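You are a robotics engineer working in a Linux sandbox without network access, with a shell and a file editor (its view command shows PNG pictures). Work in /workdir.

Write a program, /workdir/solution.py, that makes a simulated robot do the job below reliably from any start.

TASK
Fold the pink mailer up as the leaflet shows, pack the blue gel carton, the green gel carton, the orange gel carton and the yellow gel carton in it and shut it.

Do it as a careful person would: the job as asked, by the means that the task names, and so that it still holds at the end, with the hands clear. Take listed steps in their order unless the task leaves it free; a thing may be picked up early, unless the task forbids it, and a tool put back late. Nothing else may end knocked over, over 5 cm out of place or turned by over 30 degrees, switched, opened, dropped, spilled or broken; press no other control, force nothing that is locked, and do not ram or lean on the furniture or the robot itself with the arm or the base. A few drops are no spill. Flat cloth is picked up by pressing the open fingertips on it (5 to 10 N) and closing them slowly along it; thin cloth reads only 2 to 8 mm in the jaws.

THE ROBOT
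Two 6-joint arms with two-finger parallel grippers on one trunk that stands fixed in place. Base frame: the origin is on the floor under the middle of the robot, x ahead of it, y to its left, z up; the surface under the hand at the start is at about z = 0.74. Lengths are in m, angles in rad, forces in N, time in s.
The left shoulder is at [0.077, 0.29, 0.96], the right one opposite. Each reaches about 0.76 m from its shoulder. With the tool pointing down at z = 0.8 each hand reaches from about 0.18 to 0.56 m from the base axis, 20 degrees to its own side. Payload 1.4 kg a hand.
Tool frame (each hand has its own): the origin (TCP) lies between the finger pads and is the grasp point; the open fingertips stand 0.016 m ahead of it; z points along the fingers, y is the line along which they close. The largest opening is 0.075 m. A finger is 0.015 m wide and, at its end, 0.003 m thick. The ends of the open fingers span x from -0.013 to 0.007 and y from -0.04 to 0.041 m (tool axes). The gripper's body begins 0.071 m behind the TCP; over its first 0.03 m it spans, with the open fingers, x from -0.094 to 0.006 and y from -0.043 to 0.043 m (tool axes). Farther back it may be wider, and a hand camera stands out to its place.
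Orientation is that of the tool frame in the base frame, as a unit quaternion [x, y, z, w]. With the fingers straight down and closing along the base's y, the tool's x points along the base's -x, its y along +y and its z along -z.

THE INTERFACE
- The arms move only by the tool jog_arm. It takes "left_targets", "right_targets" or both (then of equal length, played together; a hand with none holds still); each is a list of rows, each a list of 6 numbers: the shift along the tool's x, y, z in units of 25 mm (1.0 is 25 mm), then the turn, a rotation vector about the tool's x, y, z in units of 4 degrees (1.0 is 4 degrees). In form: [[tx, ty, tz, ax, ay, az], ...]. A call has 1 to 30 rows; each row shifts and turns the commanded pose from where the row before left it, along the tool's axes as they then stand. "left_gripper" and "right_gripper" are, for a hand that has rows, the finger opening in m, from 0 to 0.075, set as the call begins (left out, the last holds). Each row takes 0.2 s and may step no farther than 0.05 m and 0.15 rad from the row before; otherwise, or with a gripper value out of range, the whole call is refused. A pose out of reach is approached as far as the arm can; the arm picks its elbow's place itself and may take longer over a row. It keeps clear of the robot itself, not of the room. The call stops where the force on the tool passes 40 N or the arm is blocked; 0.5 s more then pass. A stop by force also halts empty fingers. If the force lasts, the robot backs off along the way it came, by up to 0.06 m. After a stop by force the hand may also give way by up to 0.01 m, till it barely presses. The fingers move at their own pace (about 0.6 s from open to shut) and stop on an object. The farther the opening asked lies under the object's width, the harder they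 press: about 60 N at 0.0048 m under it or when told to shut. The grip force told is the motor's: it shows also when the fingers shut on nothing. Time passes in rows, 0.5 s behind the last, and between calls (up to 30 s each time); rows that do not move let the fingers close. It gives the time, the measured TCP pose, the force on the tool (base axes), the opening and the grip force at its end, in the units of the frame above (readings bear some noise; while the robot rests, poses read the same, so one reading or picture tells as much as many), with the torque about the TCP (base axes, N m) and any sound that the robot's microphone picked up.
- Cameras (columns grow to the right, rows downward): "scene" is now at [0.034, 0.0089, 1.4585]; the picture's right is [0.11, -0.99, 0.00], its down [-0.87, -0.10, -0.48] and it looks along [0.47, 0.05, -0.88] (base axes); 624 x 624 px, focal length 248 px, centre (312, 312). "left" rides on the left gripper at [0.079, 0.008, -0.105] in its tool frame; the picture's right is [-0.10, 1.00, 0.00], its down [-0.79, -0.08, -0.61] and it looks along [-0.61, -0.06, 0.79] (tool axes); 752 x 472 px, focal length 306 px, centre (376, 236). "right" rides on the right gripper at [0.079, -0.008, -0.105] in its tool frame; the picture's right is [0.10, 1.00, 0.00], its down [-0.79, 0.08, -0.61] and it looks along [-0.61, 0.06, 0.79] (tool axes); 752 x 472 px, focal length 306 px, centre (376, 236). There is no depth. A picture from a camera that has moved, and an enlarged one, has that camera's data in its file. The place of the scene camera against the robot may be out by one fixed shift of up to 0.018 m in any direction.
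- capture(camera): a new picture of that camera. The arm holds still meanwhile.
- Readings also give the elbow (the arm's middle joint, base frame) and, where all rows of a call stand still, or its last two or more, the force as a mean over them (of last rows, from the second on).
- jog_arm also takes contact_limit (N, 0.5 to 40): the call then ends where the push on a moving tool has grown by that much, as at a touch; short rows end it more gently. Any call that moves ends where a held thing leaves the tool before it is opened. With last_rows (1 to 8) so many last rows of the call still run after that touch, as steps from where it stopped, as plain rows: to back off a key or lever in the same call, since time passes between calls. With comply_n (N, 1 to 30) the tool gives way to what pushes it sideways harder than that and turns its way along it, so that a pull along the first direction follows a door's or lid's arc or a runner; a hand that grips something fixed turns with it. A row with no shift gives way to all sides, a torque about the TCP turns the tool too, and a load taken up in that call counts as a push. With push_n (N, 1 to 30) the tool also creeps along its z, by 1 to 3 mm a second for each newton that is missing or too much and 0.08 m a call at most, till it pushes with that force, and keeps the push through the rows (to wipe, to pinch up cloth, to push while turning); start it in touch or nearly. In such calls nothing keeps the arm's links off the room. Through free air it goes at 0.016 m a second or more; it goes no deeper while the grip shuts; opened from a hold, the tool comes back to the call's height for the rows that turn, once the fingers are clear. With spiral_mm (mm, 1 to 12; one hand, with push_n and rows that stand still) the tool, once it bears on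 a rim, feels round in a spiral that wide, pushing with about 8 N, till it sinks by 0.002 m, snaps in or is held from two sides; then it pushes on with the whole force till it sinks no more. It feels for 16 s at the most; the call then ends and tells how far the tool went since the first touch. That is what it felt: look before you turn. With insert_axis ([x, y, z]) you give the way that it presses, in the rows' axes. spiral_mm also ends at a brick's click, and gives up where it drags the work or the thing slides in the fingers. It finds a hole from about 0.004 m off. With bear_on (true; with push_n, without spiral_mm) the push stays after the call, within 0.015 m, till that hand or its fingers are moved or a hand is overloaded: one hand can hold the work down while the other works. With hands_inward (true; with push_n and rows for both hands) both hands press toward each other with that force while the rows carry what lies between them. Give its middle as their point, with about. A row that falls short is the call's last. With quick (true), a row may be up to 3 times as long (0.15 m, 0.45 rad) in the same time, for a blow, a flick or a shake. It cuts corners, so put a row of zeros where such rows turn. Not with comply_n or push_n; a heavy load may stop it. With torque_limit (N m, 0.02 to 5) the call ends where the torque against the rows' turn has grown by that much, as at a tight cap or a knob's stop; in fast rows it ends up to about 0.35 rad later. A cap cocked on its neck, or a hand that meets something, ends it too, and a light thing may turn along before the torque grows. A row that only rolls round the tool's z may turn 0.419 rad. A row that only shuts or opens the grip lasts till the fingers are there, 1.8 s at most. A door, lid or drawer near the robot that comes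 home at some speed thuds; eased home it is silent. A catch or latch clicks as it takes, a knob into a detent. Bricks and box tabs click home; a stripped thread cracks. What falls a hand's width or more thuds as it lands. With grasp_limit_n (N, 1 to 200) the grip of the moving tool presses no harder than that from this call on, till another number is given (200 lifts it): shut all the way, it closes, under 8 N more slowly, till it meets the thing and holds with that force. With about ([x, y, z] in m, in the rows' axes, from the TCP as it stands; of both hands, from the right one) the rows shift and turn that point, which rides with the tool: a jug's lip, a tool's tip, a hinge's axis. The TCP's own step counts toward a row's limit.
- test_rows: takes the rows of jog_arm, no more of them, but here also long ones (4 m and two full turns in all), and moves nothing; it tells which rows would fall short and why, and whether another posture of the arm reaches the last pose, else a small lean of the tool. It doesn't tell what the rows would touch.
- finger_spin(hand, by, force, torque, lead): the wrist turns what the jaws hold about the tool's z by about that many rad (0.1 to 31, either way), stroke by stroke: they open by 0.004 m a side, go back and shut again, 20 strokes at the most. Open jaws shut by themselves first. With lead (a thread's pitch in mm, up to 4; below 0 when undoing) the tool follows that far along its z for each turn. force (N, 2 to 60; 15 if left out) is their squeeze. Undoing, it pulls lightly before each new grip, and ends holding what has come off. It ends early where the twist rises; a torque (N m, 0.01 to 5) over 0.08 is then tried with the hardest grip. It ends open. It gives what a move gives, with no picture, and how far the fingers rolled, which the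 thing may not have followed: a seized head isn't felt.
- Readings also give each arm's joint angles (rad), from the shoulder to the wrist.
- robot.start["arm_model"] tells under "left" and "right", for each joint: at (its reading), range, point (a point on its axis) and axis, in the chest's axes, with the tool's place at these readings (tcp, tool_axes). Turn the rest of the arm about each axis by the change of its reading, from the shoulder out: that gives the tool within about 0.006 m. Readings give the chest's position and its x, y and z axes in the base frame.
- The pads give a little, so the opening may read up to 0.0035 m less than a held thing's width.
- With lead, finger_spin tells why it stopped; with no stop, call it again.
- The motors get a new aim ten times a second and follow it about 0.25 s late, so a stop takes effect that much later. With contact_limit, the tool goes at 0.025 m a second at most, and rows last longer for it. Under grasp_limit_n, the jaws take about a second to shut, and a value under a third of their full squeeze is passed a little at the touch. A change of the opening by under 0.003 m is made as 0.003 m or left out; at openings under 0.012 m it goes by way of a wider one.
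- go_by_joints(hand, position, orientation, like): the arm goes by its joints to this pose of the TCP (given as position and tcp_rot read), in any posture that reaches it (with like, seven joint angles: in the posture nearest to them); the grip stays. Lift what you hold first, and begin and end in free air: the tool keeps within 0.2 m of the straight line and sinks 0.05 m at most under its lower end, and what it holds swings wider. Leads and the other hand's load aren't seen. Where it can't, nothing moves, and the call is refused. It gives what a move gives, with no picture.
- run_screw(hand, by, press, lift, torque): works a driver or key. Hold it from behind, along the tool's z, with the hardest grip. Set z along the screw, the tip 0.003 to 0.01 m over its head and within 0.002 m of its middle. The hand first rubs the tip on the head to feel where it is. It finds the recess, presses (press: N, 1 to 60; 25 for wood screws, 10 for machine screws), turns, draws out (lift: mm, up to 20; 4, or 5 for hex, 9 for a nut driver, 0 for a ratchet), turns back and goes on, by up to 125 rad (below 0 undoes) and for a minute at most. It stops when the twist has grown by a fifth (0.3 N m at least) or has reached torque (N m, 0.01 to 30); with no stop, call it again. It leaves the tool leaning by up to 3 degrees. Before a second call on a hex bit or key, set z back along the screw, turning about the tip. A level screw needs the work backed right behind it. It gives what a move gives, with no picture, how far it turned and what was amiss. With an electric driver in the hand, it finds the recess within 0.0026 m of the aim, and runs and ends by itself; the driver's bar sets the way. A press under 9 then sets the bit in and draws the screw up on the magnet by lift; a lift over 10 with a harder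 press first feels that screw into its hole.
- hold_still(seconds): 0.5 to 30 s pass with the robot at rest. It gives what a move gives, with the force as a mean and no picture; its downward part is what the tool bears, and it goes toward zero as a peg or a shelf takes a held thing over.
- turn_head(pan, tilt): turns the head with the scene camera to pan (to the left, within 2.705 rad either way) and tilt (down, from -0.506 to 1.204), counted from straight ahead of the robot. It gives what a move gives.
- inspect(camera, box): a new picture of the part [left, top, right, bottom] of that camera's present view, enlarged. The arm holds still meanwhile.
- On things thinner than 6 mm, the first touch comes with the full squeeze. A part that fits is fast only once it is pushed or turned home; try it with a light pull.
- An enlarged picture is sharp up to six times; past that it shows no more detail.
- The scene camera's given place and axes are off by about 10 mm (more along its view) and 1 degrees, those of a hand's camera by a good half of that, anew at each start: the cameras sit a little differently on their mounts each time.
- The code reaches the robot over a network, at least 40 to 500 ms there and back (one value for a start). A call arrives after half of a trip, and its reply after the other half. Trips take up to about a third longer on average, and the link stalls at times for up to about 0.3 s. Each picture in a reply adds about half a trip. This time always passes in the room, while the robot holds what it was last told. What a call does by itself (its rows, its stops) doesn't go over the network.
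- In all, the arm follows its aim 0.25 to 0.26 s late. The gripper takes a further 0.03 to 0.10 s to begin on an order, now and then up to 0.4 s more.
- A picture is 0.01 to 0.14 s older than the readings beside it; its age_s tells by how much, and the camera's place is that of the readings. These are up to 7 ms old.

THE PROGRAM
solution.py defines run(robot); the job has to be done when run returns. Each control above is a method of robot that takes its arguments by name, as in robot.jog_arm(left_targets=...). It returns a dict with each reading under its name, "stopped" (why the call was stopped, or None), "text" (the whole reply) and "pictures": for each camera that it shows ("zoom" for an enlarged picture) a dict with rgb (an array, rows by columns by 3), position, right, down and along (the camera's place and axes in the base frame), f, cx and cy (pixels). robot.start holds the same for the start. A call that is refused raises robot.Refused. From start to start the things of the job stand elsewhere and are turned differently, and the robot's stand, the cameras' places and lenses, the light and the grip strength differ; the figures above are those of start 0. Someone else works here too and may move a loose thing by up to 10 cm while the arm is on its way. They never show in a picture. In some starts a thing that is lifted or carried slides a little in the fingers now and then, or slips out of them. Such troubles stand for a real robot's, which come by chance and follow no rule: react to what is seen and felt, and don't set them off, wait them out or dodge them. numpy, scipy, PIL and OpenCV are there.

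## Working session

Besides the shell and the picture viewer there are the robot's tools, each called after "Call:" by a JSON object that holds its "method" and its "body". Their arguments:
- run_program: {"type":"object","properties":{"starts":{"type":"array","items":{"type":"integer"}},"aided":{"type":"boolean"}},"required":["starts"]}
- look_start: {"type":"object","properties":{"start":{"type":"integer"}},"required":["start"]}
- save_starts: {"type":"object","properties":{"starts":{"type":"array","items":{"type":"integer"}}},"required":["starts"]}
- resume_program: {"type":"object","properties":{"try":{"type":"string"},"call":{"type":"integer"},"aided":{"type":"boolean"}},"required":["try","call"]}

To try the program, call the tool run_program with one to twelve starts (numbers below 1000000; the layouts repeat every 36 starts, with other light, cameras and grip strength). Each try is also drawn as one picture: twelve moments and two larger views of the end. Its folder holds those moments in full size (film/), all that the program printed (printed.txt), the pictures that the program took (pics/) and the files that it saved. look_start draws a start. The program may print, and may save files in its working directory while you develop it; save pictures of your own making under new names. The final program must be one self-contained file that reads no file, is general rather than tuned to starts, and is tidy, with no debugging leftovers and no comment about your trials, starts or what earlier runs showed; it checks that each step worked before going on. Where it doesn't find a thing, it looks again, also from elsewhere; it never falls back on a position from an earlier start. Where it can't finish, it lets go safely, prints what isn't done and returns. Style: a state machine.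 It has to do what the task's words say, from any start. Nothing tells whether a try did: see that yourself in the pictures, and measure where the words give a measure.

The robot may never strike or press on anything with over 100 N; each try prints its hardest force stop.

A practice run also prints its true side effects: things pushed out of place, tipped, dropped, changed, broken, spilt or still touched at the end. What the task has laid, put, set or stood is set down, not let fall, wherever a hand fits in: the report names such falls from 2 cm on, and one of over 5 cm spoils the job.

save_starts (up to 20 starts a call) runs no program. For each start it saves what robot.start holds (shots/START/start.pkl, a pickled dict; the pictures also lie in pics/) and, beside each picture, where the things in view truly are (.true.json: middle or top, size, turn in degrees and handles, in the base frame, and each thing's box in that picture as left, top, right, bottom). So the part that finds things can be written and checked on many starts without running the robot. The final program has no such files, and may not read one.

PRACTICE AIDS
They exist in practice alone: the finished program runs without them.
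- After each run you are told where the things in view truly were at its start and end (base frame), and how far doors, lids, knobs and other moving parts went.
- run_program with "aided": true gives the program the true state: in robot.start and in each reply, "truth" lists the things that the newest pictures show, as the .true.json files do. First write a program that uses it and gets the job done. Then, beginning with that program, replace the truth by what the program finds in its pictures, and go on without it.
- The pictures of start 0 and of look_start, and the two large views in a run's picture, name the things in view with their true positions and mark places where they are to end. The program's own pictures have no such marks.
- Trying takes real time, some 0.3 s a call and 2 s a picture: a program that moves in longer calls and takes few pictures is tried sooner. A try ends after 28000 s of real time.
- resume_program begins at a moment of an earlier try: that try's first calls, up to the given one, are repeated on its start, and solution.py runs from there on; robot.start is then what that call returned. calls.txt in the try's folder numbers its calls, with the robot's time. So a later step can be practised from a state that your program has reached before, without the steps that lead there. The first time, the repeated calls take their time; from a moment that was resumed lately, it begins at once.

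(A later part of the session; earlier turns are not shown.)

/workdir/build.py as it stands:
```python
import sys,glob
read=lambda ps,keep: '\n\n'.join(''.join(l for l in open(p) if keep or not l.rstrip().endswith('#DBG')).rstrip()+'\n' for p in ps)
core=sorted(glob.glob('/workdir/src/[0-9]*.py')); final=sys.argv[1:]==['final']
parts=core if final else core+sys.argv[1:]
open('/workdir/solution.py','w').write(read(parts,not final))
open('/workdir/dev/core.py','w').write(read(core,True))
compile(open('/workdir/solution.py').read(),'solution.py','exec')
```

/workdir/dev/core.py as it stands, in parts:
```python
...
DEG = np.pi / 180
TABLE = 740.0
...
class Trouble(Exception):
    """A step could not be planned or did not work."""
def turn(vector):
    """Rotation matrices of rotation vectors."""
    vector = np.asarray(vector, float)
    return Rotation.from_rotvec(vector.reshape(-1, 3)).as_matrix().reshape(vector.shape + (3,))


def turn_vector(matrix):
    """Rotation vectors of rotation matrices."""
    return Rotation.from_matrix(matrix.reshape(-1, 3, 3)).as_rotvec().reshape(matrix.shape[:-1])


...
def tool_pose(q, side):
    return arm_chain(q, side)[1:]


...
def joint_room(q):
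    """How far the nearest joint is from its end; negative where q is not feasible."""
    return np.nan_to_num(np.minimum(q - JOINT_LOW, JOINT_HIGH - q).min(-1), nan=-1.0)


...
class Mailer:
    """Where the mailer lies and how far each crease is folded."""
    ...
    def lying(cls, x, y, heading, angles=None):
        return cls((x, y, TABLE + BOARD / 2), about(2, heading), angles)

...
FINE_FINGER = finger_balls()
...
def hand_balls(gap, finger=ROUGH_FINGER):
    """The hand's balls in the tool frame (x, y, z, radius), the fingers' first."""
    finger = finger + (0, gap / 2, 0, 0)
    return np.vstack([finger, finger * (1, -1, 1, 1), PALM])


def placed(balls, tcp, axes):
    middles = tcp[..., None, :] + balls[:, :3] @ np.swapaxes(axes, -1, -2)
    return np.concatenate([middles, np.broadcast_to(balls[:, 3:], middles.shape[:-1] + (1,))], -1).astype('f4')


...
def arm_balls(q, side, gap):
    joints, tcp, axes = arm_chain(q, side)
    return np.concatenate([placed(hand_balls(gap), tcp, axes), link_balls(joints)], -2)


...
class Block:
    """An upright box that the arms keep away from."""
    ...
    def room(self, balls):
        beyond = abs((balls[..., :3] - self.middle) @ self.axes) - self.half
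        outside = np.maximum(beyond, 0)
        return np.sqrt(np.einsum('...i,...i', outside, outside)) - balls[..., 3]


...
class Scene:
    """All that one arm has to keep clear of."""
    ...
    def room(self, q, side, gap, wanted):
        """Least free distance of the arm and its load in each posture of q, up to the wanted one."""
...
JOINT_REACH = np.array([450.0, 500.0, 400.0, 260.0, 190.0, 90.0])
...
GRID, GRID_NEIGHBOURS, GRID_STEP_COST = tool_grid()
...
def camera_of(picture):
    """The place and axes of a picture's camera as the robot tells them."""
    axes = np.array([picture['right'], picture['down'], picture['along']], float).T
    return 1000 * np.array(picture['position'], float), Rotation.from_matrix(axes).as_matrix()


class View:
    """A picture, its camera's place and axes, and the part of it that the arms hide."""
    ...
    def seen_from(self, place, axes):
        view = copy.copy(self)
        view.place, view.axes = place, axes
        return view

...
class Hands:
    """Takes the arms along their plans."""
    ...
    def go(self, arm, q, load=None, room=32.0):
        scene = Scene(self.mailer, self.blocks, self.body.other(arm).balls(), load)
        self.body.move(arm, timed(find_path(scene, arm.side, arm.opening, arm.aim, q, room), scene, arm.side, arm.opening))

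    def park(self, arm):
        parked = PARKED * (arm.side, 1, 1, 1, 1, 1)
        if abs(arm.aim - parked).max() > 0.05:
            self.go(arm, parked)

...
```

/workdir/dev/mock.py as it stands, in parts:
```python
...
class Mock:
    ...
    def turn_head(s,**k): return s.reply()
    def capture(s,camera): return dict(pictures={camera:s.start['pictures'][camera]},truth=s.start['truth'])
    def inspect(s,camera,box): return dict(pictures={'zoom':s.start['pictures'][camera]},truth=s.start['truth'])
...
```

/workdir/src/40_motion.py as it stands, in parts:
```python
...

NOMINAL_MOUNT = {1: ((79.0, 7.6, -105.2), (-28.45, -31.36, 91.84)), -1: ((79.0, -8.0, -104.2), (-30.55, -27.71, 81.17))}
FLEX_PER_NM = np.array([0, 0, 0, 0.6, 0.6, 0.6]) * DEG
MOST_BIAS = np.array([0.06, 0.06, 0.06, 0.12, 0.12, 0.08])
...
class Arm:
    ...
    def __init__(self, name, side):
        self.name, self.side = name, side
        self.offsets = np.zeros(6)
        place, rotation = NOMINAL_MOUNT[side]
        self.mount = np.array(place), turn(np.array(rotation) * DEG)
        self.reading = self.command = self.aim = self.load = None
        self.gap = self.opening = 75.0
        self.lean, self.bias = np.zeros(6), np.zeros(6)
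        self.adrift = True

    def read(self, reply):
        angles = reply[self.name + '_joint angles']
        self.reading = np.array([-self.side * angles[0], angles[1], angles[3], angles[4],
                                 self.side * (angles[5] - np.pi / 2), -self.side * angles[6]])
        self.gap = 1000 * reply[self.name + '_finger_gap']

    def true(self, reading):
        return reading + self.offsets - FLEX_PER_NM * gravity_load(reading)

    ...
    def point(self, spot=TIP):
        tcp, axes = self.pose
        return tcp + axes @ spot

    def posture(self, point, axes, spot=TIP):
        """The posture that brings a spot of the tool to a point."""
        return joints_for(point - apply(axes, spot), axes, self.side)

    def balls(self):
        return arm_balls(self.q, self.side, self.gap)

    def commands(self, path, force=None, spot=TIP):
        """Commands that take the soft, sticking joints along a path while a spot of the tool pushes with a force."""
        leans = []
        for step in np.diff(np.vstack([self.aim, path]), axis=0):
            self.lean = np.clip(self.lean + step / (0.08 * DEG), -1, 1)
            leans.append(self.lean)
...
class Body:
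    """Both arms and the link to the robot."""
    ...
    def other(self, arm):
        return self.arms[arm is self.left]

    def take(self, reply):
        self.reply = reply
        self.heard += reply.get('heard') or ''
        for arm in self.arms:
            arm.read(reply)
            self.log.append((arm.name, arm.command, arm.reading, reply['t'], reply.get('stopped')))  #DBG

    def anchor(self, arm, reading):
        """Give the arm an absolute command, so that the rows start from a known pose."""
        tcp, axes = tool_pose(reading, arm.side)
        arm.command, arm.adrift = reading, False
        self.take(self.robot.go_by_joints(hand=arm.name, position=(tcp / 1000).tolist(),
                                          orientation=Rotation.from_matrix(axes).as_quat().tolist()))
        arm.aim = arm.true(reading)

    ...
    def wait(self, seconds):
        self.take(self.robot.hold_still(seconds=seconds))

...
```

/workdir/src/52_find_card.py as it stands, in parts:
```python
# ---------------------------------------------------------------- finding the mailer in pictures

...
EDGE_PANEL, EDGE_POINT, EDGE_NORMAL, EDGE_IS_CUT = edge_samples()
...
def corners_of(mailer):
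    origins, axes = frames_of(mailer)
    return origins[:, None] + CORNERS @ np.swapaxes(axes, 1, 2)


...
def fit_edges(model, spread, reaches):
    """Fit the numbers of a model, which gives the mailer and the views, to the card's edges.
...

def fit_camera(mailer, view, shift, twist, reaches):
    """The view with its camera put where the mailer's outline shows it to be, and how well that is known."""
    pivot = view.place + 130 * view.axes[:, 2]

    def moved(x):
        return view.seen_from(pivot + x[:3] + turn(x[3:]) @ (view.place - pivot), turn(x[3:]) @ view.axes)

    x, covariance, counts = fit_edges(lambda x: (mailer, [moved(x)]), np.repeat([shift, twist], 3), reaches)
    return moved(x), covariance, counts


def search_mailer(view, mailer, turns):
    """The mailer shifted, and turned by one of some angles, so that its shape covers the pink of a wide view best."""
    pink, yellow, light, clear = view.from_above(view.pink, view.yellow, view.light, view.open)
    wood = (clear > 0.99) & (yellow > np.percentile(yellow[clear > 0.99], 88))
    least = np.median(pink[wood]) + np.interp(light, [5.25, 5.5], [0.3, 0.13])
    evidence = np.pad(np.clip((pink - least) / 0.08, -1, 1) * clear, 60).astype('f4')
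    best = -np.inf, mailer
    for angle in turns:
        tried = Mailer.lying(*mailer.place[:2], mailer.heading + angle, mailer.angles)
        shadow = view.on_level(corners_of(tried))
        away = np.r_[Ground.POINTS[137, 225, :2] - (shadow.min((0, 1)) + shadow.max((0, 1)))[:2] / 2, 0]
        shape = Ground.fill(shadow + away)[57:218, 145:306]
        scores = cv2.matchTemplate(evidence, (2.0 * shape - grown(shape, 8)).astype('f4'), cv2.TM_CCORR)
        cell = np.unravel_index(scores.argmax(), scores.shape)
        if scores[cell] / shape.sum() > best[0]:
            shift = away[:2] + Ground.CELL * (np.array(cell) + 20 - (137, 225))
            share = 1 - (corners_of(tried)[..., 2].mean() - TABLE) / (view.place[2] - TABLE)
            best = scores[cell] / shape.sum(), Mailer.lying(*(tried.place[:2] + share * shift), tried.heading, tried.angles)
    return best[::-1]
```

View /workdir/pics/a.png

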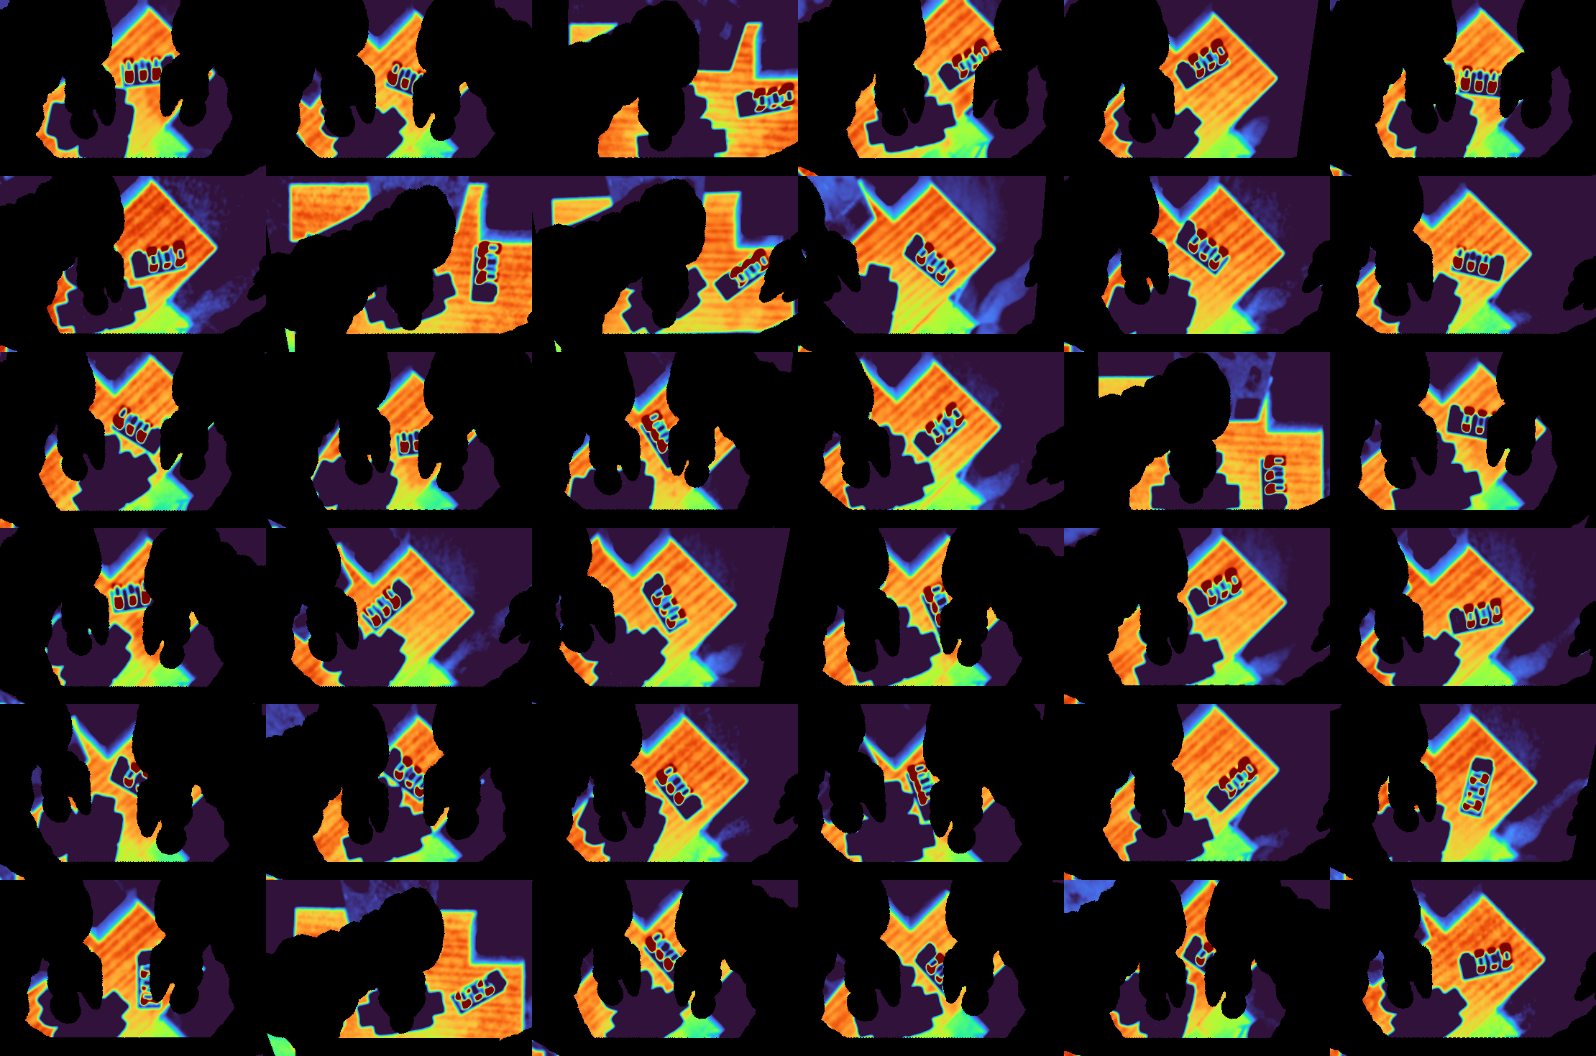

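```bash
cd /workdir && python3 - <<'EOF'
p='src/40_motion.py'; s=open(p).read()
s=s.replace("NOMINAL_MOUNT = {1: ((79.0, 7.6, -105.2), (-28.45, -31.36, 91.84)), -1: ((79.0, -8.0, -104.2), (-30.55, -27.71, 81.17))}\n","")
s=s.replace("""        place, rotation = NOMINAL_MOUNT[side]
        self.mount = np.array(place), turn(np.array(rotation) * DEG)
        self.reading = self.command""","""        self.reading = self.mount = self.command""")
s=s.replace("""    def balls(self):
        return arm_balls(self.q, self.side, self.gap)
""","""    def balls(self):
        return arm_balls(self.q, self.side, self.gap)

    def camera(self, q):
        \"\"\"The place and axes of the hand's camera in some postures.\"\"\"
        tcp, axes = tool_pose(q, self.side)
        return tcp + axes @ self.mount[0], axes @ self.mount[1]
""")
open(p,'w').write(s)
p='src/52_find_card.py'; s=open(p).read()
a=s.index("def fit_camera"); b=s.index("def search_mailer")
s=s[:a]+'''def pivot_of(place, axes):
    """The point about which a camera is taken to be turned; for a hand's camera it lies near the fingertips."""
    return place + 130 * axes[..., 2]


def shifted(mailer, x):
    return Mailer.lying(*(mailer.place[:2] + x[:2]), mailer.heading + x[2], mailer.angles)


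def fit_camera(mailer, view, spread, reaches, loose=1e-3):
    """The mailer and the view with its camera put where the outline shows it to be, and how well that is known."""
    pivot = pivot_of(view.place, view.axes)

    def model(x):
        rotation = turn(x[3:6])
        return shifted(mailer, x[6:]), [view.seen_from(pivot + x[:3] + rotation @ (view.place - pivot), rotation @ view.axes)]

    x, covariance, counts = fit_edges(model, np.r_[np.repeat(spread, 3), loose * np.array([50, 50, 0.1])], reaches)
    return model(x)[0], model(x)[1][0], covariance[:6, :6], counts


'''+s[b:]
open(p,'w').write(s)
EOF
cat > src/56_eyes.py <<'EOF'
# ---------------------------------------------------------------- the cameras and their calibration

SHOTS = 9
CALIBRATION_SPREAD = np.r_[[2 * DEG] * 6, [6.0] * 3, [0.6 * DEG] * 3]
ARM_NOISE = np.repeat([0.7, 0.2 * DEG], 3)


class Eyes:
    """Takes pictures, and knows where the cameras truly are."""

    def __init__(self, body):
        self.body, self.robot, self.camera, self.told = body, body.robot, None, None
        for arm in body.arms:
            tcp, axes = tool_pose(arm.reading, arm.side)
            place, camera_axes = camera_of(self.robot.start['pictures'][arm.name])
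            arm.mount = (place - tcp) @ axes, axes.T @ camera_axes

    def hidden(self, carrier=None):
        balls = [arm.balls() + (0, 0, 0, 10) for arm in self.body.arms if arm is not carrier]
        if carrier:
            balls.append(placed(hand_balls(carrier.gap, FINE_FINGER) + (0, 0, 0, 5), *carrier.pose))
        return np.vstack(balls)

    def wide(self):
        picture = self.robot.capture(camera='scene')['pictures']['scene']
        self.told = View(picture, camera_of(picture))
        self.camera = self.camera or camera_of(picture)
        return View(picture, self.camera, self.hidden())

    def close(self, points, margin):
        """An enlarged picture of some points and what lies within a margin round them."""
        wide = self.told.seen_from(*self.camera)
        pixels = wide.pixels(np.reshape(points, (-1, 1, 3)) + margin * np.vstack([np.eye(2, 3), -np.eye(2, 3)])).reshape(-1, 2)
        full = min(wide.open.shape)
        size = int(np.clip(np.ptp(pixels, axis=0).max(), full / 6, full))
        left, top = np.clip((pixels.min(0) + pixels.max(0) - size) / 2, 0, full - size).astype(int).tolist()
        picture = self.robot.inspect(camera='scene', box=[left, top, left + size, top + size])['pictures']['zoom']
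        return View(picture, self.camera, self.hidden())

    def hand(self, arm):
        reply = self.robot.capture(camera=arm.name)
        self.body.take(reply)
        return View(reply['pictures'][arm.name], arm.camera(arm.q), self.hidden(arm))


def survey_postures(scene, arm):
    """Postures over the middle of the table, as unlike each other as can be, in which the hand's camera sees the mailer."""
    random, outline = np.random.default_rng(1), scene.mailer.point('base', EDGE_POINT[EDGE_IS_CUT])
    q = arm.posture(random.uniform((250, -200, TABLE + 95), (560, 380, TABLE + 170), (3000, 3)), random.choice(GRID, 3000))
    q = q[joint_room(q) > 0.15]
    places, axes = arm.camera(q)
    local = (outline - places[:, None]) @ axes
    seen = (abs(local[..., :2]) < local[..., 2:] * (1.1, 0.7)).all(-1) & ((local[..., 1] < 0) | (abs(local[..., 0]) > 0.6 * local[..., 2]))
    q = q[np.argsort(-(seen * np.minimum(1, 300 / local[..., 2].clip(1)) ** 2).sum(1))[:150]]
    q = q[scene.room(q, arm.side, 0.0, 45.0) >= 45]
    if len(q) < SHOTS:
        raise Trouble('no room to look at the mailer from nearby')
    chosen, scale = [q[0]], np.array([2, 2, 1.5, 1, 1, 0.7])
    while len(chosen) < SHOTS:
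        chosen.append(q[np.linalg.norm((q[:, None] - chosen) * scale, axis=-1).min(1).argmax()])
    route = [arm.aim]
    while chosen:
        route.append(chosen.pop(int(np.linalg.norm((chosen - route[-1]) * JOINT_REACH, axis=1).argmin())))
    return route[1:]


class Calibration:
    """Finds the joints' offsets, the mounts of the hand's cameras and the flat mailer's place from pictures of it."""

    def __init__(self, arms, mailer):
        self.arms, self.first, self.mailer = arms, mailer, mailer
        self.mounts, self.shots, self.fits = [arm.mount for arm in arms], [], {}
        self.spread = np.r_[CALIBRATION_SPREAD, CALIBRATION_SPREAD, 15.0, 15.0, 1.2 * DEG]
        self.x = np.zeros(len(self.spread))

    def adopt(self, x):
        self.x, x = x, x * self.spread
        for arm, (place, axes), own in zip(self.arms, self.mounts, x[:24].reshape(2, 12)):
            arm.offsets, arm.mount = own[:6], (place + own[6:9], turn(own[9:]) @ axes)
        self.mailer = shifted(self.first, x[24:])

    def measure(self, index, spread, reaches):
        """Find from where, in the mailer's frame, a picture was taken."""
        arm, reading, view = self.shots[index]
        _, view, covariance, (good, bad) = fit_camera(self.mailer, view.seen_from(*arm.camera(arm.true(reading))), spread, reaches)
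        self.fits.pop(index, None)
        if good > 50 and good > 3 * bad:
            weight = np.linalg.cholesky(np.linalg.inv(covariance + np.diag(ARM_NOISE ** 2))).T
            self.fits[index] = (pivot_of(view.place, view.axes) - self.mailer.place) @ self.mailer.axes, self.mailer.axes.T @ view.axes, weight

    def misses(self, x):
        self.adopt(x)
        misses = [x]
        for index, (pivot, axes, weight) in self.fits.items():
            arm, reading, _ = self.shots[index]
            camera = arm.camera(arm.true(reading))
            misses.append(weight @ np.r_[pivot_of(*camera) - self.mailer.point('base', pivot), turn_vector(camera[1] @ (self.mailer.axes @ axes).T)])
        return np.concatenate(misses)

    def solve(self):
        self.adopt(least_squares(self.misses, self.x, loss='soft_l1', f_scale=2.0, xtol=1e-3).x)

    def finish(self):
        """Go over all pictures with what the others have shown; tells whether each arm has enough good ones."""
        for spread, reaches in (((30, 0.08), (40, 30, 20, 12, 8, 5, 3, 3)), ((12, 0.04), (16, 10, 6, 4, 3, 3)), ((12, 0.04), (5, 3, 3))):
            for index in range(len(self.shots)):
                self.measure(index, spread, reaches)
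            self.solve()
        return all(sum(self.shots[index][0] is arm for index in self.fits) >= 5 for arm in self.arms)
EOF
cat > exp/c.py <<'EOF'
import pickle
np.set_printoptions(suppress=True,precision=1,linewidth=200)
class Tap:
    "records pictures"
    def __init__(s,r): s.r=r; s.start=r.start; s.pics=[]
    def __getattr__(s,k):
        f=getattr(s.r,k)
        if k not in('capture','inspect'): return f
        def g(**kw):
            r=f(**kw); s.pics.append(dict(r)); return r
        return g
def run(robot):
    robot=Tap(robot); body=Body(robot); eyes=Eyes(body); hands=Hands(body)
    try:
        hands.mailer=Mailer.lying(400,0,0)
        for arm in body.arms: body.anchor(arm,arm.reading)
        for arm in body.arms: hands.park(arm)
        body.take(robot.turn_head(pan=0.0,tilt=1.0)); body.wait(1)
        m,score=search_mailer(eyes.wide(),hands.mailer,np.arange(0,360,4)*DEG)
        cs=[np.array(t['centre'])*1000 for t in robot.pics[-1]['truth'] if 'gel' in t['name']]
        m,view,_,counts=fit_camera(m,eyes.close(corners_of(m),45),(15,DEG),(30,20,12,8,5,3,3),1)
        eyes.camera=view.place,view.axes; hands.mailer=m
        eyes.close(np.array(cs),70)
        hands.blocks=[Block(c,(110,110,50)) for c in cs]
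        for arm in body.arms:
            arm.opening=0.0
            for q in survey_postures(Scene(m,hands.blocks,body.other(arm).balls()),arm):
                hands.go(arm,q,room=40); eyes.hand(arm)
            hands.park(arm)
        eyes.wide()
        print('%.2f'%score,counts)
    except Trouble as e: print('TROUBLE',e)
    pickle.dump((robot.start,robot.pics),open('data.pkl','wb'))
EOF
python3 build.py exp/c.py && sed -i "s/def capture(s,camera): return dict(pictures={camera:s.start\['pictures'\]\[camera\]},truth=s.start\['truth'\])/def capture(s,camera): return dict(s.reply(),pictures={camera:s.start['pictures'][camera]})/" dev/mock.py && python3 dev/mock.py 7 9 14
```

```text
0.45 (np.int64(215), np.int64(100))
start 7 sim 127 calls 52 cpu 1.6
1.11 (np.int64(190), np.int64(60))
start 9 sim 106 calls 49 cpu 1.5
0.76 (np.int64(161), np.int64(20))
start 14 sim 118 calls 50 cpu 1.8
```

Call:
{"method": "run_program", "body": {"starts": [7,2,9,15,23,10,20,27,14,29], "aided": true}}

```text
start 7: the program crashed; ended at 22 s after 11 calls; force stops 0; side effects: none; picture: runs/055_start7/film.png
truly, at the start (base frame, m): pink mailer middle [0.402, -0.069, 0.741], turned -71.0 degrees; blue gel carton middle [0.419, -0.454, 0.766], turned -90.0 degrees; pink mailer inside top [0.406, -0.068, 0.743], turned -71.0 degrees; green gel carton middle [0.489, -0.457, 0.766], turned -95.0 degrees; orange gel carton middle [0.559, -0.461, 0.766], turned -92.0 degrees; yellow gel carton middle [0.629, -0.465, 0.766], turned -96.0 degrees; pink mailer front wall middle [0.309, -0.1, 0.741], turned to 0.0 degrees (shut 90.0, open 0.0); pink mailer left front ear middle [0.267, 0.028, 0.741], turned to -0.0 degrees (shut 90.0, open 0.0); pink mailer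 left outer wall middle [0.357, 0.064, 0.741], turned to 0.0 degrees (shut 90.0, open 0.0); pink mailer left wall top middle [0.346, 0.097, 0.741], turned to 0.0 degrees (shut 90.0, open 0.0); pink mailer left inner wall middle [0.335, 0.129, 0.741], turned to 0.0 degrees (shut 90.0, open 0.0); pink mailer right front ear middle [0.353, -0.227, 0.741], turned to -0.0 degrees (shut 90.0, open 0.0); pink mailer back wall middle [0.495, -0.038, 0.741], turned to -0.0 degrees (shut 90.0, open 0.0); pink mailer left back ear middle [0.451, 0.09, 0.741], turned to 0.0 degrees (shut 90.0, open 0.0); pink mailer right outer wall middle [0.446, -0.202, 0.741], turned to 0.0 degrees (shut 90.0, open 0.0); pink mailer right wall top middle [0.458, -0.235, 0.741], turned to 0.0 degrees (shut 90.0, open 0.0)
truly, at the end (base frame, m): pink mailer middle [0.402, -0.069, 0.741], turned -71.0 degrees; blue gel carton middle [0.419, -0.454, 0.766], turned -90.0 degrees; pink mailer inside top [0.406, -0.068, 0.743], turned -71.0 degrees; green gel carton middle [0.489, -0.457, 0.766], turned -95.0 degrees; orange gel carton middle [0.559, -0.461, 0.766], turned -92.0 degrees; yellow gel carton middle [0.629, -0.465, 0.766], turned -96.0 degrees; pink mailer left inner wall middle [0.335, 0.129, 0.741], turned to 0.0 degrees (shut 90.0, open 0.0); pink mailer left wall top middle [0.346, 0.097, 0.741], turned to 0.0 degrees (shut 90.0, open 0.0); teal face towel middle [0.625, 0.369, 0.762], its own corners [[0.718, 0.442, 0.745], [0.629, 0.341, 0.743], [0.689, 0.337, 0.753], [0.527, 0.482, 0.743]], 24% lying open; pink mailer left back ear middle [0.451, 0.09, 0.741], turned to 0.0 degrees (shut 90.0, open 0.0); pink mailer left outer wall middle [0.357, 0.064, 0.741], turned to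 0.0 degrees (shut 90.0, open 0.0); pink mailer left lid wing middle [0.549, 0.108, 0.741], turned to 0.0 degrees (shut 90.0, open 0.0); pink mailer left front ear middle [0.267, 0.028, 0.741], turned to -0.0 degrees (shut 90.0, open 0.0); pink mailer right front ear middle [0.353, -0.227, 0.741], turned to -0.0 degrees (shut 90.0, open 0.0); carton board middle [0.524, -0.459, 0.744], turned -93.0 degrees; pink mailer back wall middle [0.495, -0.038, 0.741], turned to -0.0 degrees (shut 90.0, open 0.0)
truly, parts that move: pink mailer front wall turns from 90 (shut) to 0 (open) degrees: 0 at the start, 0 to 0 on the way, 0 at the end; pink mailer left front ear turns from 90 (shut) to 0 (open) degrees: -0 at the start, -0 to -0 on the way, -0 at the end; pink mailer left outer wall turns from 90 (shut) to 0 (open) degrees: 0 at the start, 0 to 0 on the way, 0 at the end; pink mailer left wall top turns from 90 (shut) to 0 (open) degrees: 0 at the start, 0 to 0 on the way, 0 at the end; pink mailer left inner wall turns from 90 (shut) to 0 (open) degrees: 0 at the start, 0 to 0 on the way, 0 at the end; pink mailer right front ear turns from 90 (shut) to 0 (open) degrees: -0 at the start, -0 to -0 on the way, -0 at the end; pink mailer back wall turns from 90 (shut) to 0 (open) degrees: -0 at the start, -0 to -0 on the way, -0 at the end; pink mailer left back ear turns from 90 (shut) to 0 (open) degrees: 0 at the start, 0 to 0 on the way, 0 at the end
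Traceback (most recent call last):
  File "solution.py", line 1931, in run
    hands.go(arm,q,room=40); eyes.hand(arm)
                             ~~~~~~~~~^^^^^
  File "solution.py", line 1582, in hand
    self.body.take(reply)
    ~~~~~~~~~~~~~~^^^^^^^
  File "solution.py", line 1210, in take
    arm.read(reply)
    ~~~~~~~~^^^^^^^
  File "solution.py", line 1125, in read
    angles = reply[self.name + '_joint angles']
             ~~~~~^^^^^^^^^^^^^^^^^^^^^^^^^^^^^
KeyError: 'left_joint angles'

start 2: the program crashed; ended at 17 s after 11 calls; force stops 0; side effects: none; picture: runs/055_start2/film.png
truly, at the start (base frame, m): pink mailer middle [0.293, -0.092, 0.741], turned -86.0 degrees; blue gel carton middle [0.495, -0.426, 0.766], turned -168.0 degrees; pink mailer inside top [0.297, -0.091, 0.743], turned -86.0 degrees; green gel carton middle [0.506, -0.495, 0.766], turned -173.0 degrees; orange gel carton middle [0.518, -0.564, 0.766], turned -170.0 degrees; yellow gel carton middle [0.529, -0.633, 0.766], turned -174.0 degrees; pink mailer left outer wall middle [0.283, 0.048, 0.741], turned to 0.0 degrees (shut 90.0, open 0.0); pink mailer left wall top middle [0.28, 0.083, 0.741], turned to 0.0 degrees (shut 90.0, open 0.0); pink mailer left front ear middle [0.187, 0.036, 0.741], turned to -0.0 degrees (shut 90.0, open 0.0); pink mailer left back ear middle [0.38, 0.05, 0.741], turned to 0.0 degrees (shut 90.0, open 0.0); pink mailer left inner wall middle [0.277, 0.117, 0.741], turned to 0.0 degrees (shut 90.0, open 0.0); pink mailer front wall middle [0.196, -0.099, 0.741], turned to 0.0 degrees (shut 90.0, open 0.0); pink mailer back wall middle [0.391, -0.084, 0.741], turned to -0.0 degrees (shut 90.0, open 0.0); pink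 mailer left lid wing middle [0.48, 0.043, 0.741], turned to 0.0 degrees (shut 90.0, open 0.0); pink mailer lid middle [0.487, -0.077, 0.741], turned to 0.0 degrees (shut 90.0, open 0.0); pink mailer right outer wall middle [0.304, -0.231, 0.741], turned to 0.0 degrees (shut 90.0, open 0.0)
truly, at the end (base frame, m): pink mailer middle [0.293, -0.092, 0.741], turned -86.0 degrees; blue gel carton middle [0.495, -0.426, 0.766], turned -168.0 degrees; pink mailer inside top [0.297, -0.091, 0.743], turned -86.0 degrees; green gel carton middle [0.506, -0.495, 0.766], turned -173.0 degrees; orange gel carton middle [0.518, -0.564, 0.766], turned -170.0 degrees; yellow gel carton middle [0.529, -0.633, 0.766], turned -174.0 degrees; teal face towel middle [0.575, 0.319, 0.762], its own corners [[0.668, 0.392, 0.745], [0.579, 0.291, 0.743], [0.639, 0.287, 0.753], [0.477, 0.432, 0.743]], 24% lying open; pink mailer left inner wall middle [0.277, 0.117, 0.741], turned to 0.0 degrees (shut 90.0, open 0.0); pink mailer left wall top middle [0.28, 0.083, 0.741], turned to 0.0 degrees (shut 90.0, open 0.0); pink mailer left back ear middle [0.38, 0.05, 0.741], turned to 0.0 degrees (shut 90.0, open 0.0); pink mailer left outer wall middle [0.283, 0.048, 0.741], turned to 0.0 degrees (shut 90.0, open 0.0); pink mailer left lid wing middle [0.48, 0.043, 0.741], turned to 0.0 degrees (shut 90.0, open 0.0); pink mailer left front ear middle [0.187, 0.036, 0.741], turned to -0.0 degrees (shut 90.0, open 0.0); pink mailer right inner wall middle [0.309, -0.3, 0.741], turned to 0.0 degrees (shut 90.0, open 0.0); pink mailer right front ear middle [0.207, -0.233, 0.741], turned to -0.0 degrees (shut 90.0, open 0.0); pink mailer right wall top middle [0.306, -0.266, 0.741], turned to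 0.0 degrees (shut 90.0, open 0.0)
truly, parts that move: pink mailer left outer wall turns from 90 (shut) to 0 (open) degrees: 0 at the start, 0 to 0 on the way, 0 at the end; pink mailer left wall top turns from 90 (shut) to 0 (open) degrees: 0 at the start, 0 to 0 on the way, 0 at the end; pink mailer left front ear turns from 90 (shut) to 0 (open) degrees: -0 at the start, -0 to -0 on the way, -0 at the end; pink mailer left back ear turns from 90 (shut) to 0 (open) degrees: 0 at the start, 0 to 0 on the way, 0 at the end; pink mailer left inner wall turns from 90 (shut) to 0 (open) degrees: 0 at the start, 0 to 0 on the way, 0 at the end; pink mailer front wall turns from 90 (shut) to 0 (open) degrees: 0 at the start, 0 to 0 on the way, 0 at the end; pink mailer back wall turns from 90 (shut) to 0 (open) degrees: -0 at the start, -0 to -0 on the way, -0 at the end; pink mailer left lid wing turns from 90 (shut) to 0 (open) degrees: 0 at the start, 0 to 0 on the way, 0 at the end
Traceback (most recent call last):
  File "solution.py", line 1931, in run
    hands.go(arm,q,room=40); eyes.hand(arm)
                             ~~~~~~~~~^^^^^
  File "solution.py", line 1582, in hand
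    self.body.take(reply)
    ~~~~~~~~~~~~~~^^^^^^^
  File "solution.py", line 1210, in take
    arm.read(reply)
    ~~~~~~~~^^^^^^^
  File "solution.py", line 1125, in read
    angles = reply[self.name + '_joint angles']
             ~~~~~^^^^^^^^^^^^^^^^^^^^^^^^^^^^^
KeyError: 'left_joint angles'

start 9: the program crashed; ended at 14 s after 11 calls; force stops 0; side effects: none; picture: runs/055_start9/film.png
truly, at the start (base frame, m): pink mailer middle [0.357, 0.334, 0.741], turned -11.0 degrees; blue gel carton middle [0.678, 0.097, 0.766], turned 144.0 degrees; pink mailer inside top [0.358, 0.338, 0.743], turned -11.0 degrees; green gel carton middle [0.634, 0.043, 0.766], turned 139.0 degrees; orange gel carton middle [0.59, -0.011, 0.766], turned 142.0 degrees; yellow gel carton middle [0.545, -0.065, 0.766], turned 138.0 degrees; pink mailer back wall middle [0.376, 0.43, 0.741], turned to -0.0 degrees (shut 90.0, open 0.0); pink mailer front wall middle [0.338, 0.238, 0.741], turned to 0.0 degrees (shut 90.0, open 0.0); pink mailer left outer wall middle [0.22, 0.362, 0.741], turned to 0.0 degrees (shut 90.0, open 0.0); pink mailer right outer wall middle [0.494, 0.307, 0.741], turned to 0.0 degrees (shut 90.0, open 0.0); pink mailer left back ear middle [0.244, 0.455, 0.741], turned to 0.0 degrees (shut 90.0, open 0.0); pink mailer right back ear middle [0.508, 0.403, 0.741], turned to 0.0 degrees (shut 90.0, open 0.0); pink mailer left wall top middle [0.185, 0.368, 0.741], turned to 0.0 degrees (shut 90.0, open 0.0); pink mailer lid middle [0.395, 0.525, 0.741], turned to 0.0 degrees (shut 90.0, open 0.0); pink mailer left front ear middle [0.206, 0.266, 0.741], turned to -0.0 degrees (shut 90.0, open 0.0); pink mailer right wall top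 middle [0.528, 0.3, 0.741], turned to 0.0 degrees (shut 90.0, open 0.0)
truly, at the end (base frame, m): pink mailer middle [0.357, 0.334, 0.741], turned -11.0 degrees; blue gel carton middle [0.678, 0.097, 0.766], turned 144.0 degrees; pink mailer inside top [0.358, 0.338, 0.743], turned -11.0 degrees; green gel carton middle [0.634, 0.043, 0.766], turned 139.0 degrees; orange gel carton middle [0.59, -0.011, 0.766], turned 142.0 degrees; yellow gel carton middle [0.545, -0.065, 0.766], turned 138.0 degrees; pink mailer front wall middle [0.338, 0.238, 0.741], turned to 0.0 degrees (shut 90.0, open 0.0); pink mailer left outer wall middle [0.22, 0.362, 0.741], turned to 0.0 degrees (shut 90.0, open 0.0); pink mailer left front ear middle [0.206, 0.266, 0.741], turned to -0.0 degrees (shut 90.0, open 0.0); pink mailer left wall top middle [0.185, 0.368, 0.741], turned to 0.0 degrees (shut 90.0, open 0.0); pink mailer back wall middle [0.376, 0.43, 0.741], turned to -0.0 degrees (shut 90.0, open 0.0); pink mailer left back ear middle [0.244, 0.455, 0.741], turned to 0.0 degrees (shut 90.0, open 0.0); pink mailer left inner wall middle [0.152, 0.375, 0.741], turned to 0.0 degrees (shut 90.0, open 0.0); pink mailer right outer wall middle [0.494, 0.307, 0.741], turned to 0.0 degrees (shut 90.0, open 0.0); pink mailer right front ear middle [0.47, 0.213, 0.741], turned to -0.0 degrees (shut 90.0, open 0.0); pink mailer right back ear middle [0.508, 0.403, 0.741], turned to 0.0 degrees (shut 90.0, open 0.0)
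truly, parts that move: pink mailer back wall turns from 90 (shut) to 0 (open) degrees: -0 at the start, -0 to -0 on the way, -0 at the end; pink mailer front wall turns from 90 (shut) to 0 (open) degrees: 0 at the start, 0 to 0 on the way, 0 at the end; pink mailer left outer wall turns from 90 (shut) to 0 (open) degrees: 0 at the start, 0 to 0 on the way, 0 at the end; pink mailer right outer wall turns from 90 (shut) to 0 (open) degrees: 0 at the start, 0 to 0 on the way, 0 at the end; pink mailer left back ear turns from 90 (shut) to 0 (open) degrees: 0 at the start, 0 to 0 on the way, 0 at the end; pink mailer right back ear turns from 90 (shut) to 0 (open) degrees: 0 at the start, 0 to 0 on the way, 0 at the end; pink mailer left wall top turns from 90 (shut) to 0 (open) degrees: 0 at the start, 0 to 0 on the way, 0 at the end; pink mailer lid turns from 90 (shut) to 0 (open) degrees: 0 at the start, 0 to 0 on the way, 0 at the end
Traceback (most recent call last):
  File "solution.py", line 1931, in run
    hands.go(arm,q,room=40); eyes.hand(arm)
                             ~~~~~~~~~^^^^^
  File "solution.py", line 1582, in hand
    self.body.take(reply)
    ~~~~~~~~~~~~~~^^^^^^^
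  File "solution.py", line 1210, in take
    arm.read(reply)
    ~~~~~~~~^^^^^^^
  File "solution.py", line 1125, in read
    angles = reply[self.name + '_joint angles']
             ~~~~~^^^^^^^^^^^^^^^^^^^^^^^^^^^^^
KeyError: 'left_joint angles'

start 15: the program crashed; ended at 17 s after 11 calls; force stops 0; side effects: none; picture: runs/055_start15/film.png
truly, at the start (base frame, m): pink mailer middle [0.351, 0.223, 0.741], turned -74.0 degrees; blue gel carton middle [0.557, 0.03, 0.766], turned -136.0 degrees; pink mailer inside top [0.355, 0.224, 0.743], turned -74.0 degrees; green gel carton middle [0.604, -0.022, 0.766], turned -141.0 degrees; orange gel carton middle [0.65, -0.075, 0.766], turned -138.0 degrees; yellow gel carton middle [0.697, -0.127, 0.766], turned -142.0 degrees; pink mailer front wall middle [0.257, 0.195, 0.741], turned to 0.0 degrees (shut 90.0, open 0.0); pink mailer back wall middle [0.445, 0.251, 0.741], turned to -0.0 degrees (shut 90.0, open 0.0); pink mailer left outer wall middle [0.311, 0.357, 0.741], turned to 0.0 degrees (shut 90.0, open 0.0); pink mailer left front ear middle [0.22, 0.325, 0.741], turned to -0.0 degrees (shut 90.0, open 0.0); pink mailer right outer wall middle [0.391, 0.089, 0.741], turned to 0.0 degrees (shut 90.0, open 0.0); pink mailer right front ear middle [0.296, 0.066, 0.741], turned to -0.0 degrees (shut 90.0, open 0.0); pink mailer left wall top middle [0.301, 0.391, 0.741], turned to 0.0 degrees (shut 90.0, open 0.0); pink mailer left back ear middle [0.405, 0.38, 0.741], turned to 0.0 degrees (shut 90.0, open 0.0); pink mailer right wall top middle [0.401, 0.055, 0.741], turned to 0.0 degrees (shut 90.0, open 0.0); pink mailer right back ear middle [0.482, 0.121, 0.741], turned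 to 0.0 degrees (shut 90.0, open 0.0)
truly, at the end (base frame, m): pink mailer middle [0.351, 0.223, 0.741], turned -74.0 degrees; blue gel carton middle [0.557, 0.03, 0.766], turned -136.0 degrees; pink mailer inside top [0.355, 0.224, 0.743], turned -74.0 degrees; green gel carton middle [0.604, -0.022, 0.766], turned -141.0 degrees; orange gel carton middle [0.65, -0.075, 0.766], turned -138.0 degrees; yellow gel carton middle [0.697, -0.127, 0.766], turned -142.0 degrees; pink mailer left back ear middle [0.405, 0.38, 0.741], turned to 0.0 degrees (shut 90.0, open 0.0); pink mailer back wall middle [0.445, 0.251, 0.741], turned to -0.0 degrees (shut 90.0, open 0.0); pink mailer left lid wing middle [0.505, 0.394, 0.741], turned to 0.0 degrees (shut 90.0, open 0.0); pink mailer left outer wall middle [0.311, 0.357, 0.741], turned to 0.0 degrees (shut 90.0, open 0.0); pink mailer left wall top middle [0.301, 0.391, 0.741], turned to 0.0 degrees (shut 90.0, open 0.0); pink mailer lid middle [0.537, 0.278, 0.741], turned to 0.0 degrees (shut 90.0, open 0.0); pink mailer left inner wall middle [0.292, 0.424, 0.741], turned to 0.0 degrees (shut 90.0, open 0.0); pink mailer left front ear middle [0.22, 0.325, 0.741], turned to -0.0 degrees (shut 90.0, open 0.0); pink mailer tuck flap middle [0.626, 0.305, 0.741], turned to -0.0 degrees (shut 90.0, open 0.0); pink mailer front wall middle [0.257, 0.195, 0.741], turned to 0.0 degrees (shut 90.0, open 0.0)
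truly, parts that move: pink mailer front wall turns from 90 (shut) to 0 (open) degrees: 0 at the start, 0 to 0 on the way, 0 at the end; pink mailer back wall turns from 90 (shut) to 0 (open) degrees: -0 at the start, -0 to -0 on the way, -0 at the end; pink mailer left outer wall turns from 90 (shut) to 0 (open) degrees: 0 at the start, 0 to 0 on the way, 0 at the end; pink mailer left front ear turns from 90 (shut) to 0 (open) degrees: -0 at the start, -0 to -0 on the way, -0 at the end; pink mailer right outer wall turns from 90 (shut) to 0 (open) degrees: 0 at the start, 0 to 0 on the way, 0 at the end; pink mailer right front ear turns from 90 (shut) to 0 (open) degrees: -0 at the start, -0 to -0 on the way, -0 at the end; pink mailer left wall top turns from 90 (shut) to 0 (open) degrees: 0 at the start, 0 to 0 on the way, 0 at the end; pink mailer left back ear turns from 90 (shut) to 0 (open) degrees: 0 at the start, 0 to 0 on the way, 0 at the end
Traceback (most recent call last):
  File "solution.py", line 1931, in run
    hands.go(arm,q,room=40); eyes.hand(arm)
                             ~~~~~~~~~^^^^^
  File "solution.py", line 1582, in hand
    self.body.take(reply)
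    ~~~~~~~~~~~~~~^^^^^^^
  File "solution.py", line 1210, in take
    arm.read(reply)
    ~~~~~~~~^^^^^^^
  File "solution.py", line 1125, in read
    angles = reply[self.name + '_joint angles']
             ~~~~~^^^^^^^^^^^^^^^^^^^^^^^^^^^^^
KeyError: 'left_joint angles'

start 23: the program crashed; ended at 14 s after 11 calls; force stops 0; side effects: none; picture: runs/055_start23/film.png
truly, at the start (base frame, m): pink mailer middle [0.314, 0.207, 0.741], turned -37.0 degrees; blue gel carton middle [0.581, 0.038, 0.766], turned -164.0 degrees; pink mailer inside top [0.317, 0.21, 0.743], turned -37.0 degrees; green gel carton middle [0.596, -0.031, 0.766], turned -169.0 degrees; orange gel carton middle [0.611, -0.099, 0.766], turned -166.0 degrees; yellow gel carton middle [0.627, -0.167, 0.766], turned -170.0 degrees; pink mailer back wall middle [0.373, 0.285, 0.741], turned to -0.0 degrees (shut 90.0, open 0.0); pink mailer front wall middle [0.256, 0.128, 0.741], turned to 0.0 degrees (shut 90.0, open 0.0); pink mailer left outer wall middle [0.203, 0.291, 0.741], turned to 0.0 degrees (shut 90.0, open 0.0); pink mailer right outer wall middle [0.426, 0.122, 0.741], turned to 0.0 degrees (shut 90.0, open 0.0); pink mailer left back ear middle [0.265, 0.365, 0.741], turned to 0.0 degrees (shut 90.0, open 0.0); pink mailer right back ear middle [0.48, 0.203, 0.741], turned to 0.0 degrees (shut 90.0, open 0.0); pink mailer left wall top middle [0.175, 0.312, 0.741], turned to 0.0 degrees (shut 90.0, open 0.0); pink mailer lid middle [0.431, 0.362, 0.741], turned to 0.0 degrees (shut 90.0, open 0.0); pink mailer right wall top middle [0.454, 0.101, 0.741], turned to 0.0 degrees (shut 90.0, open 0.0); pink mailer right front ear middle [0.364, 0.048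, 0.741], turned to -0.0 degrees (shut 90.0, open 0.0)
truly, at the end (base frame, m): pink mailer middle [0.314, 0.207, 0.741], turned -37.0 degrees; blue gel carton middle [0.581, 0.038, 0.766], turned -164.0 degrees; pink mailer inside top [0.317, 0.21, 0.743], turned -37.0 degrees; green gel carton middle [0.596, -0.031, 0.766], turned -169.0 degrees; orange gel carton middle [0.611, -0.099, 0.766], turned -166.0 degrees; yellow gel carton middle [0.627, -0.167, 0.766], turned -170.0 degrees; pink mailer left back ear middle [0.265, 0.365, 0.741], turned to 0.0 degrees (shut 90.0, open 0.0); pink mailer left lid wing middle [0.336, 0.436, 0.741], turned to 0.0 degrees (shut 90.0, open 0.0); pink mailer left outer wall middle [0.203, 0.291, 0.741], turned to 0.0 degrees (shut 90.0, open 0.0); pink mailer left wall top middle [0.175, 0.312, 0.741], turned to 0.0 degrees (shut 90.0, open 0.0); pink mailer left inner wall middle [0.147, 0.332, 0.741], turned to 0.0 degrees (shut 90.0, open 0.0); pink mailer back wall middle [0.373, 0.285, 0.741], turned to -0.0 degrees (shut 90.0, open 0.0); pink mailer lid middle [0.431, 0.362, 0.741], turned to 0.0 degrees (shut 90.0, open 0.0); pink mailer left front ear middle [0.149, 0.21, 0.741], turned to -0.0 degrees (shut 90.0, open 0.0); pink mailer tuck flap middle [0.487, 0.436, 0.741], turned to -0.0 degrees (shut 90.0, open 0.0); pink mailer front wall middle [0.256, 0.128, 0.741], turned to 0.0 degrees (shut 90.0, open 0.0)
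truly, parts that move: pink mailer back wall turns from 90 (shut) to 0 (open) degrees: -0 at the start, -0 to -0 on the way, -0 at the end; pink mailer front wall turns from 90 (shut) to 0 (open) degrees: 0 at the start, 0 to 0 on the way, 0 at the end; pink mailer left outer wall turns from 90 (shut) to 0 (open) degrees: 0 at the start, 0 to 0 on the way, 0 at the end; pink mailer right outer wall turns from 90 (shut) to 0 (open) degrees: 0 at the start, 0 to 0 on the way, 0 at the end; pink mailer left back ear turns from 90 (shut) to 0 (open) degrees: 0 at the start, 0 to 0 on the way, 0 at the end; pink mailer right back ear turns from 90 (shut) to 0 (open) degrees: 0 at the start, 0 to 0 on the way, 0 at the end; pink mailer left wall top turns from 90 (shut) to 0 (open) degrees: 0 at the start, 0 to 0 on the way, 0 at the end; pink mailer lid turns from 90 (shut) to 0 (open) degrees: 0 at the start, 0 to 0 on the way, 0 at the end
Traceback (most recent call last):
  File "solution.py", line 1931, in run
    hands.go(arm,q,room=40); eyes.hand(arm)
                             ~~~~~~~~~^^^^^
  File "solution.py", line 1582, in hand
    self.body.take(reply)
    ~~~~~~~~~~~~~~^^^^^^^
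  File "solution.py", line 1210, in take
    arm.read(reply)
    ~~~~~~~~^^^^^^^
  File "solution.py", line 1125, in read
    angles = reply[self.name + '_joint angles']
             ~~~~~^^^^^^^^^^^^^^^^^^^^^^^^^^^^^
KeyError: 'left_joint angles'

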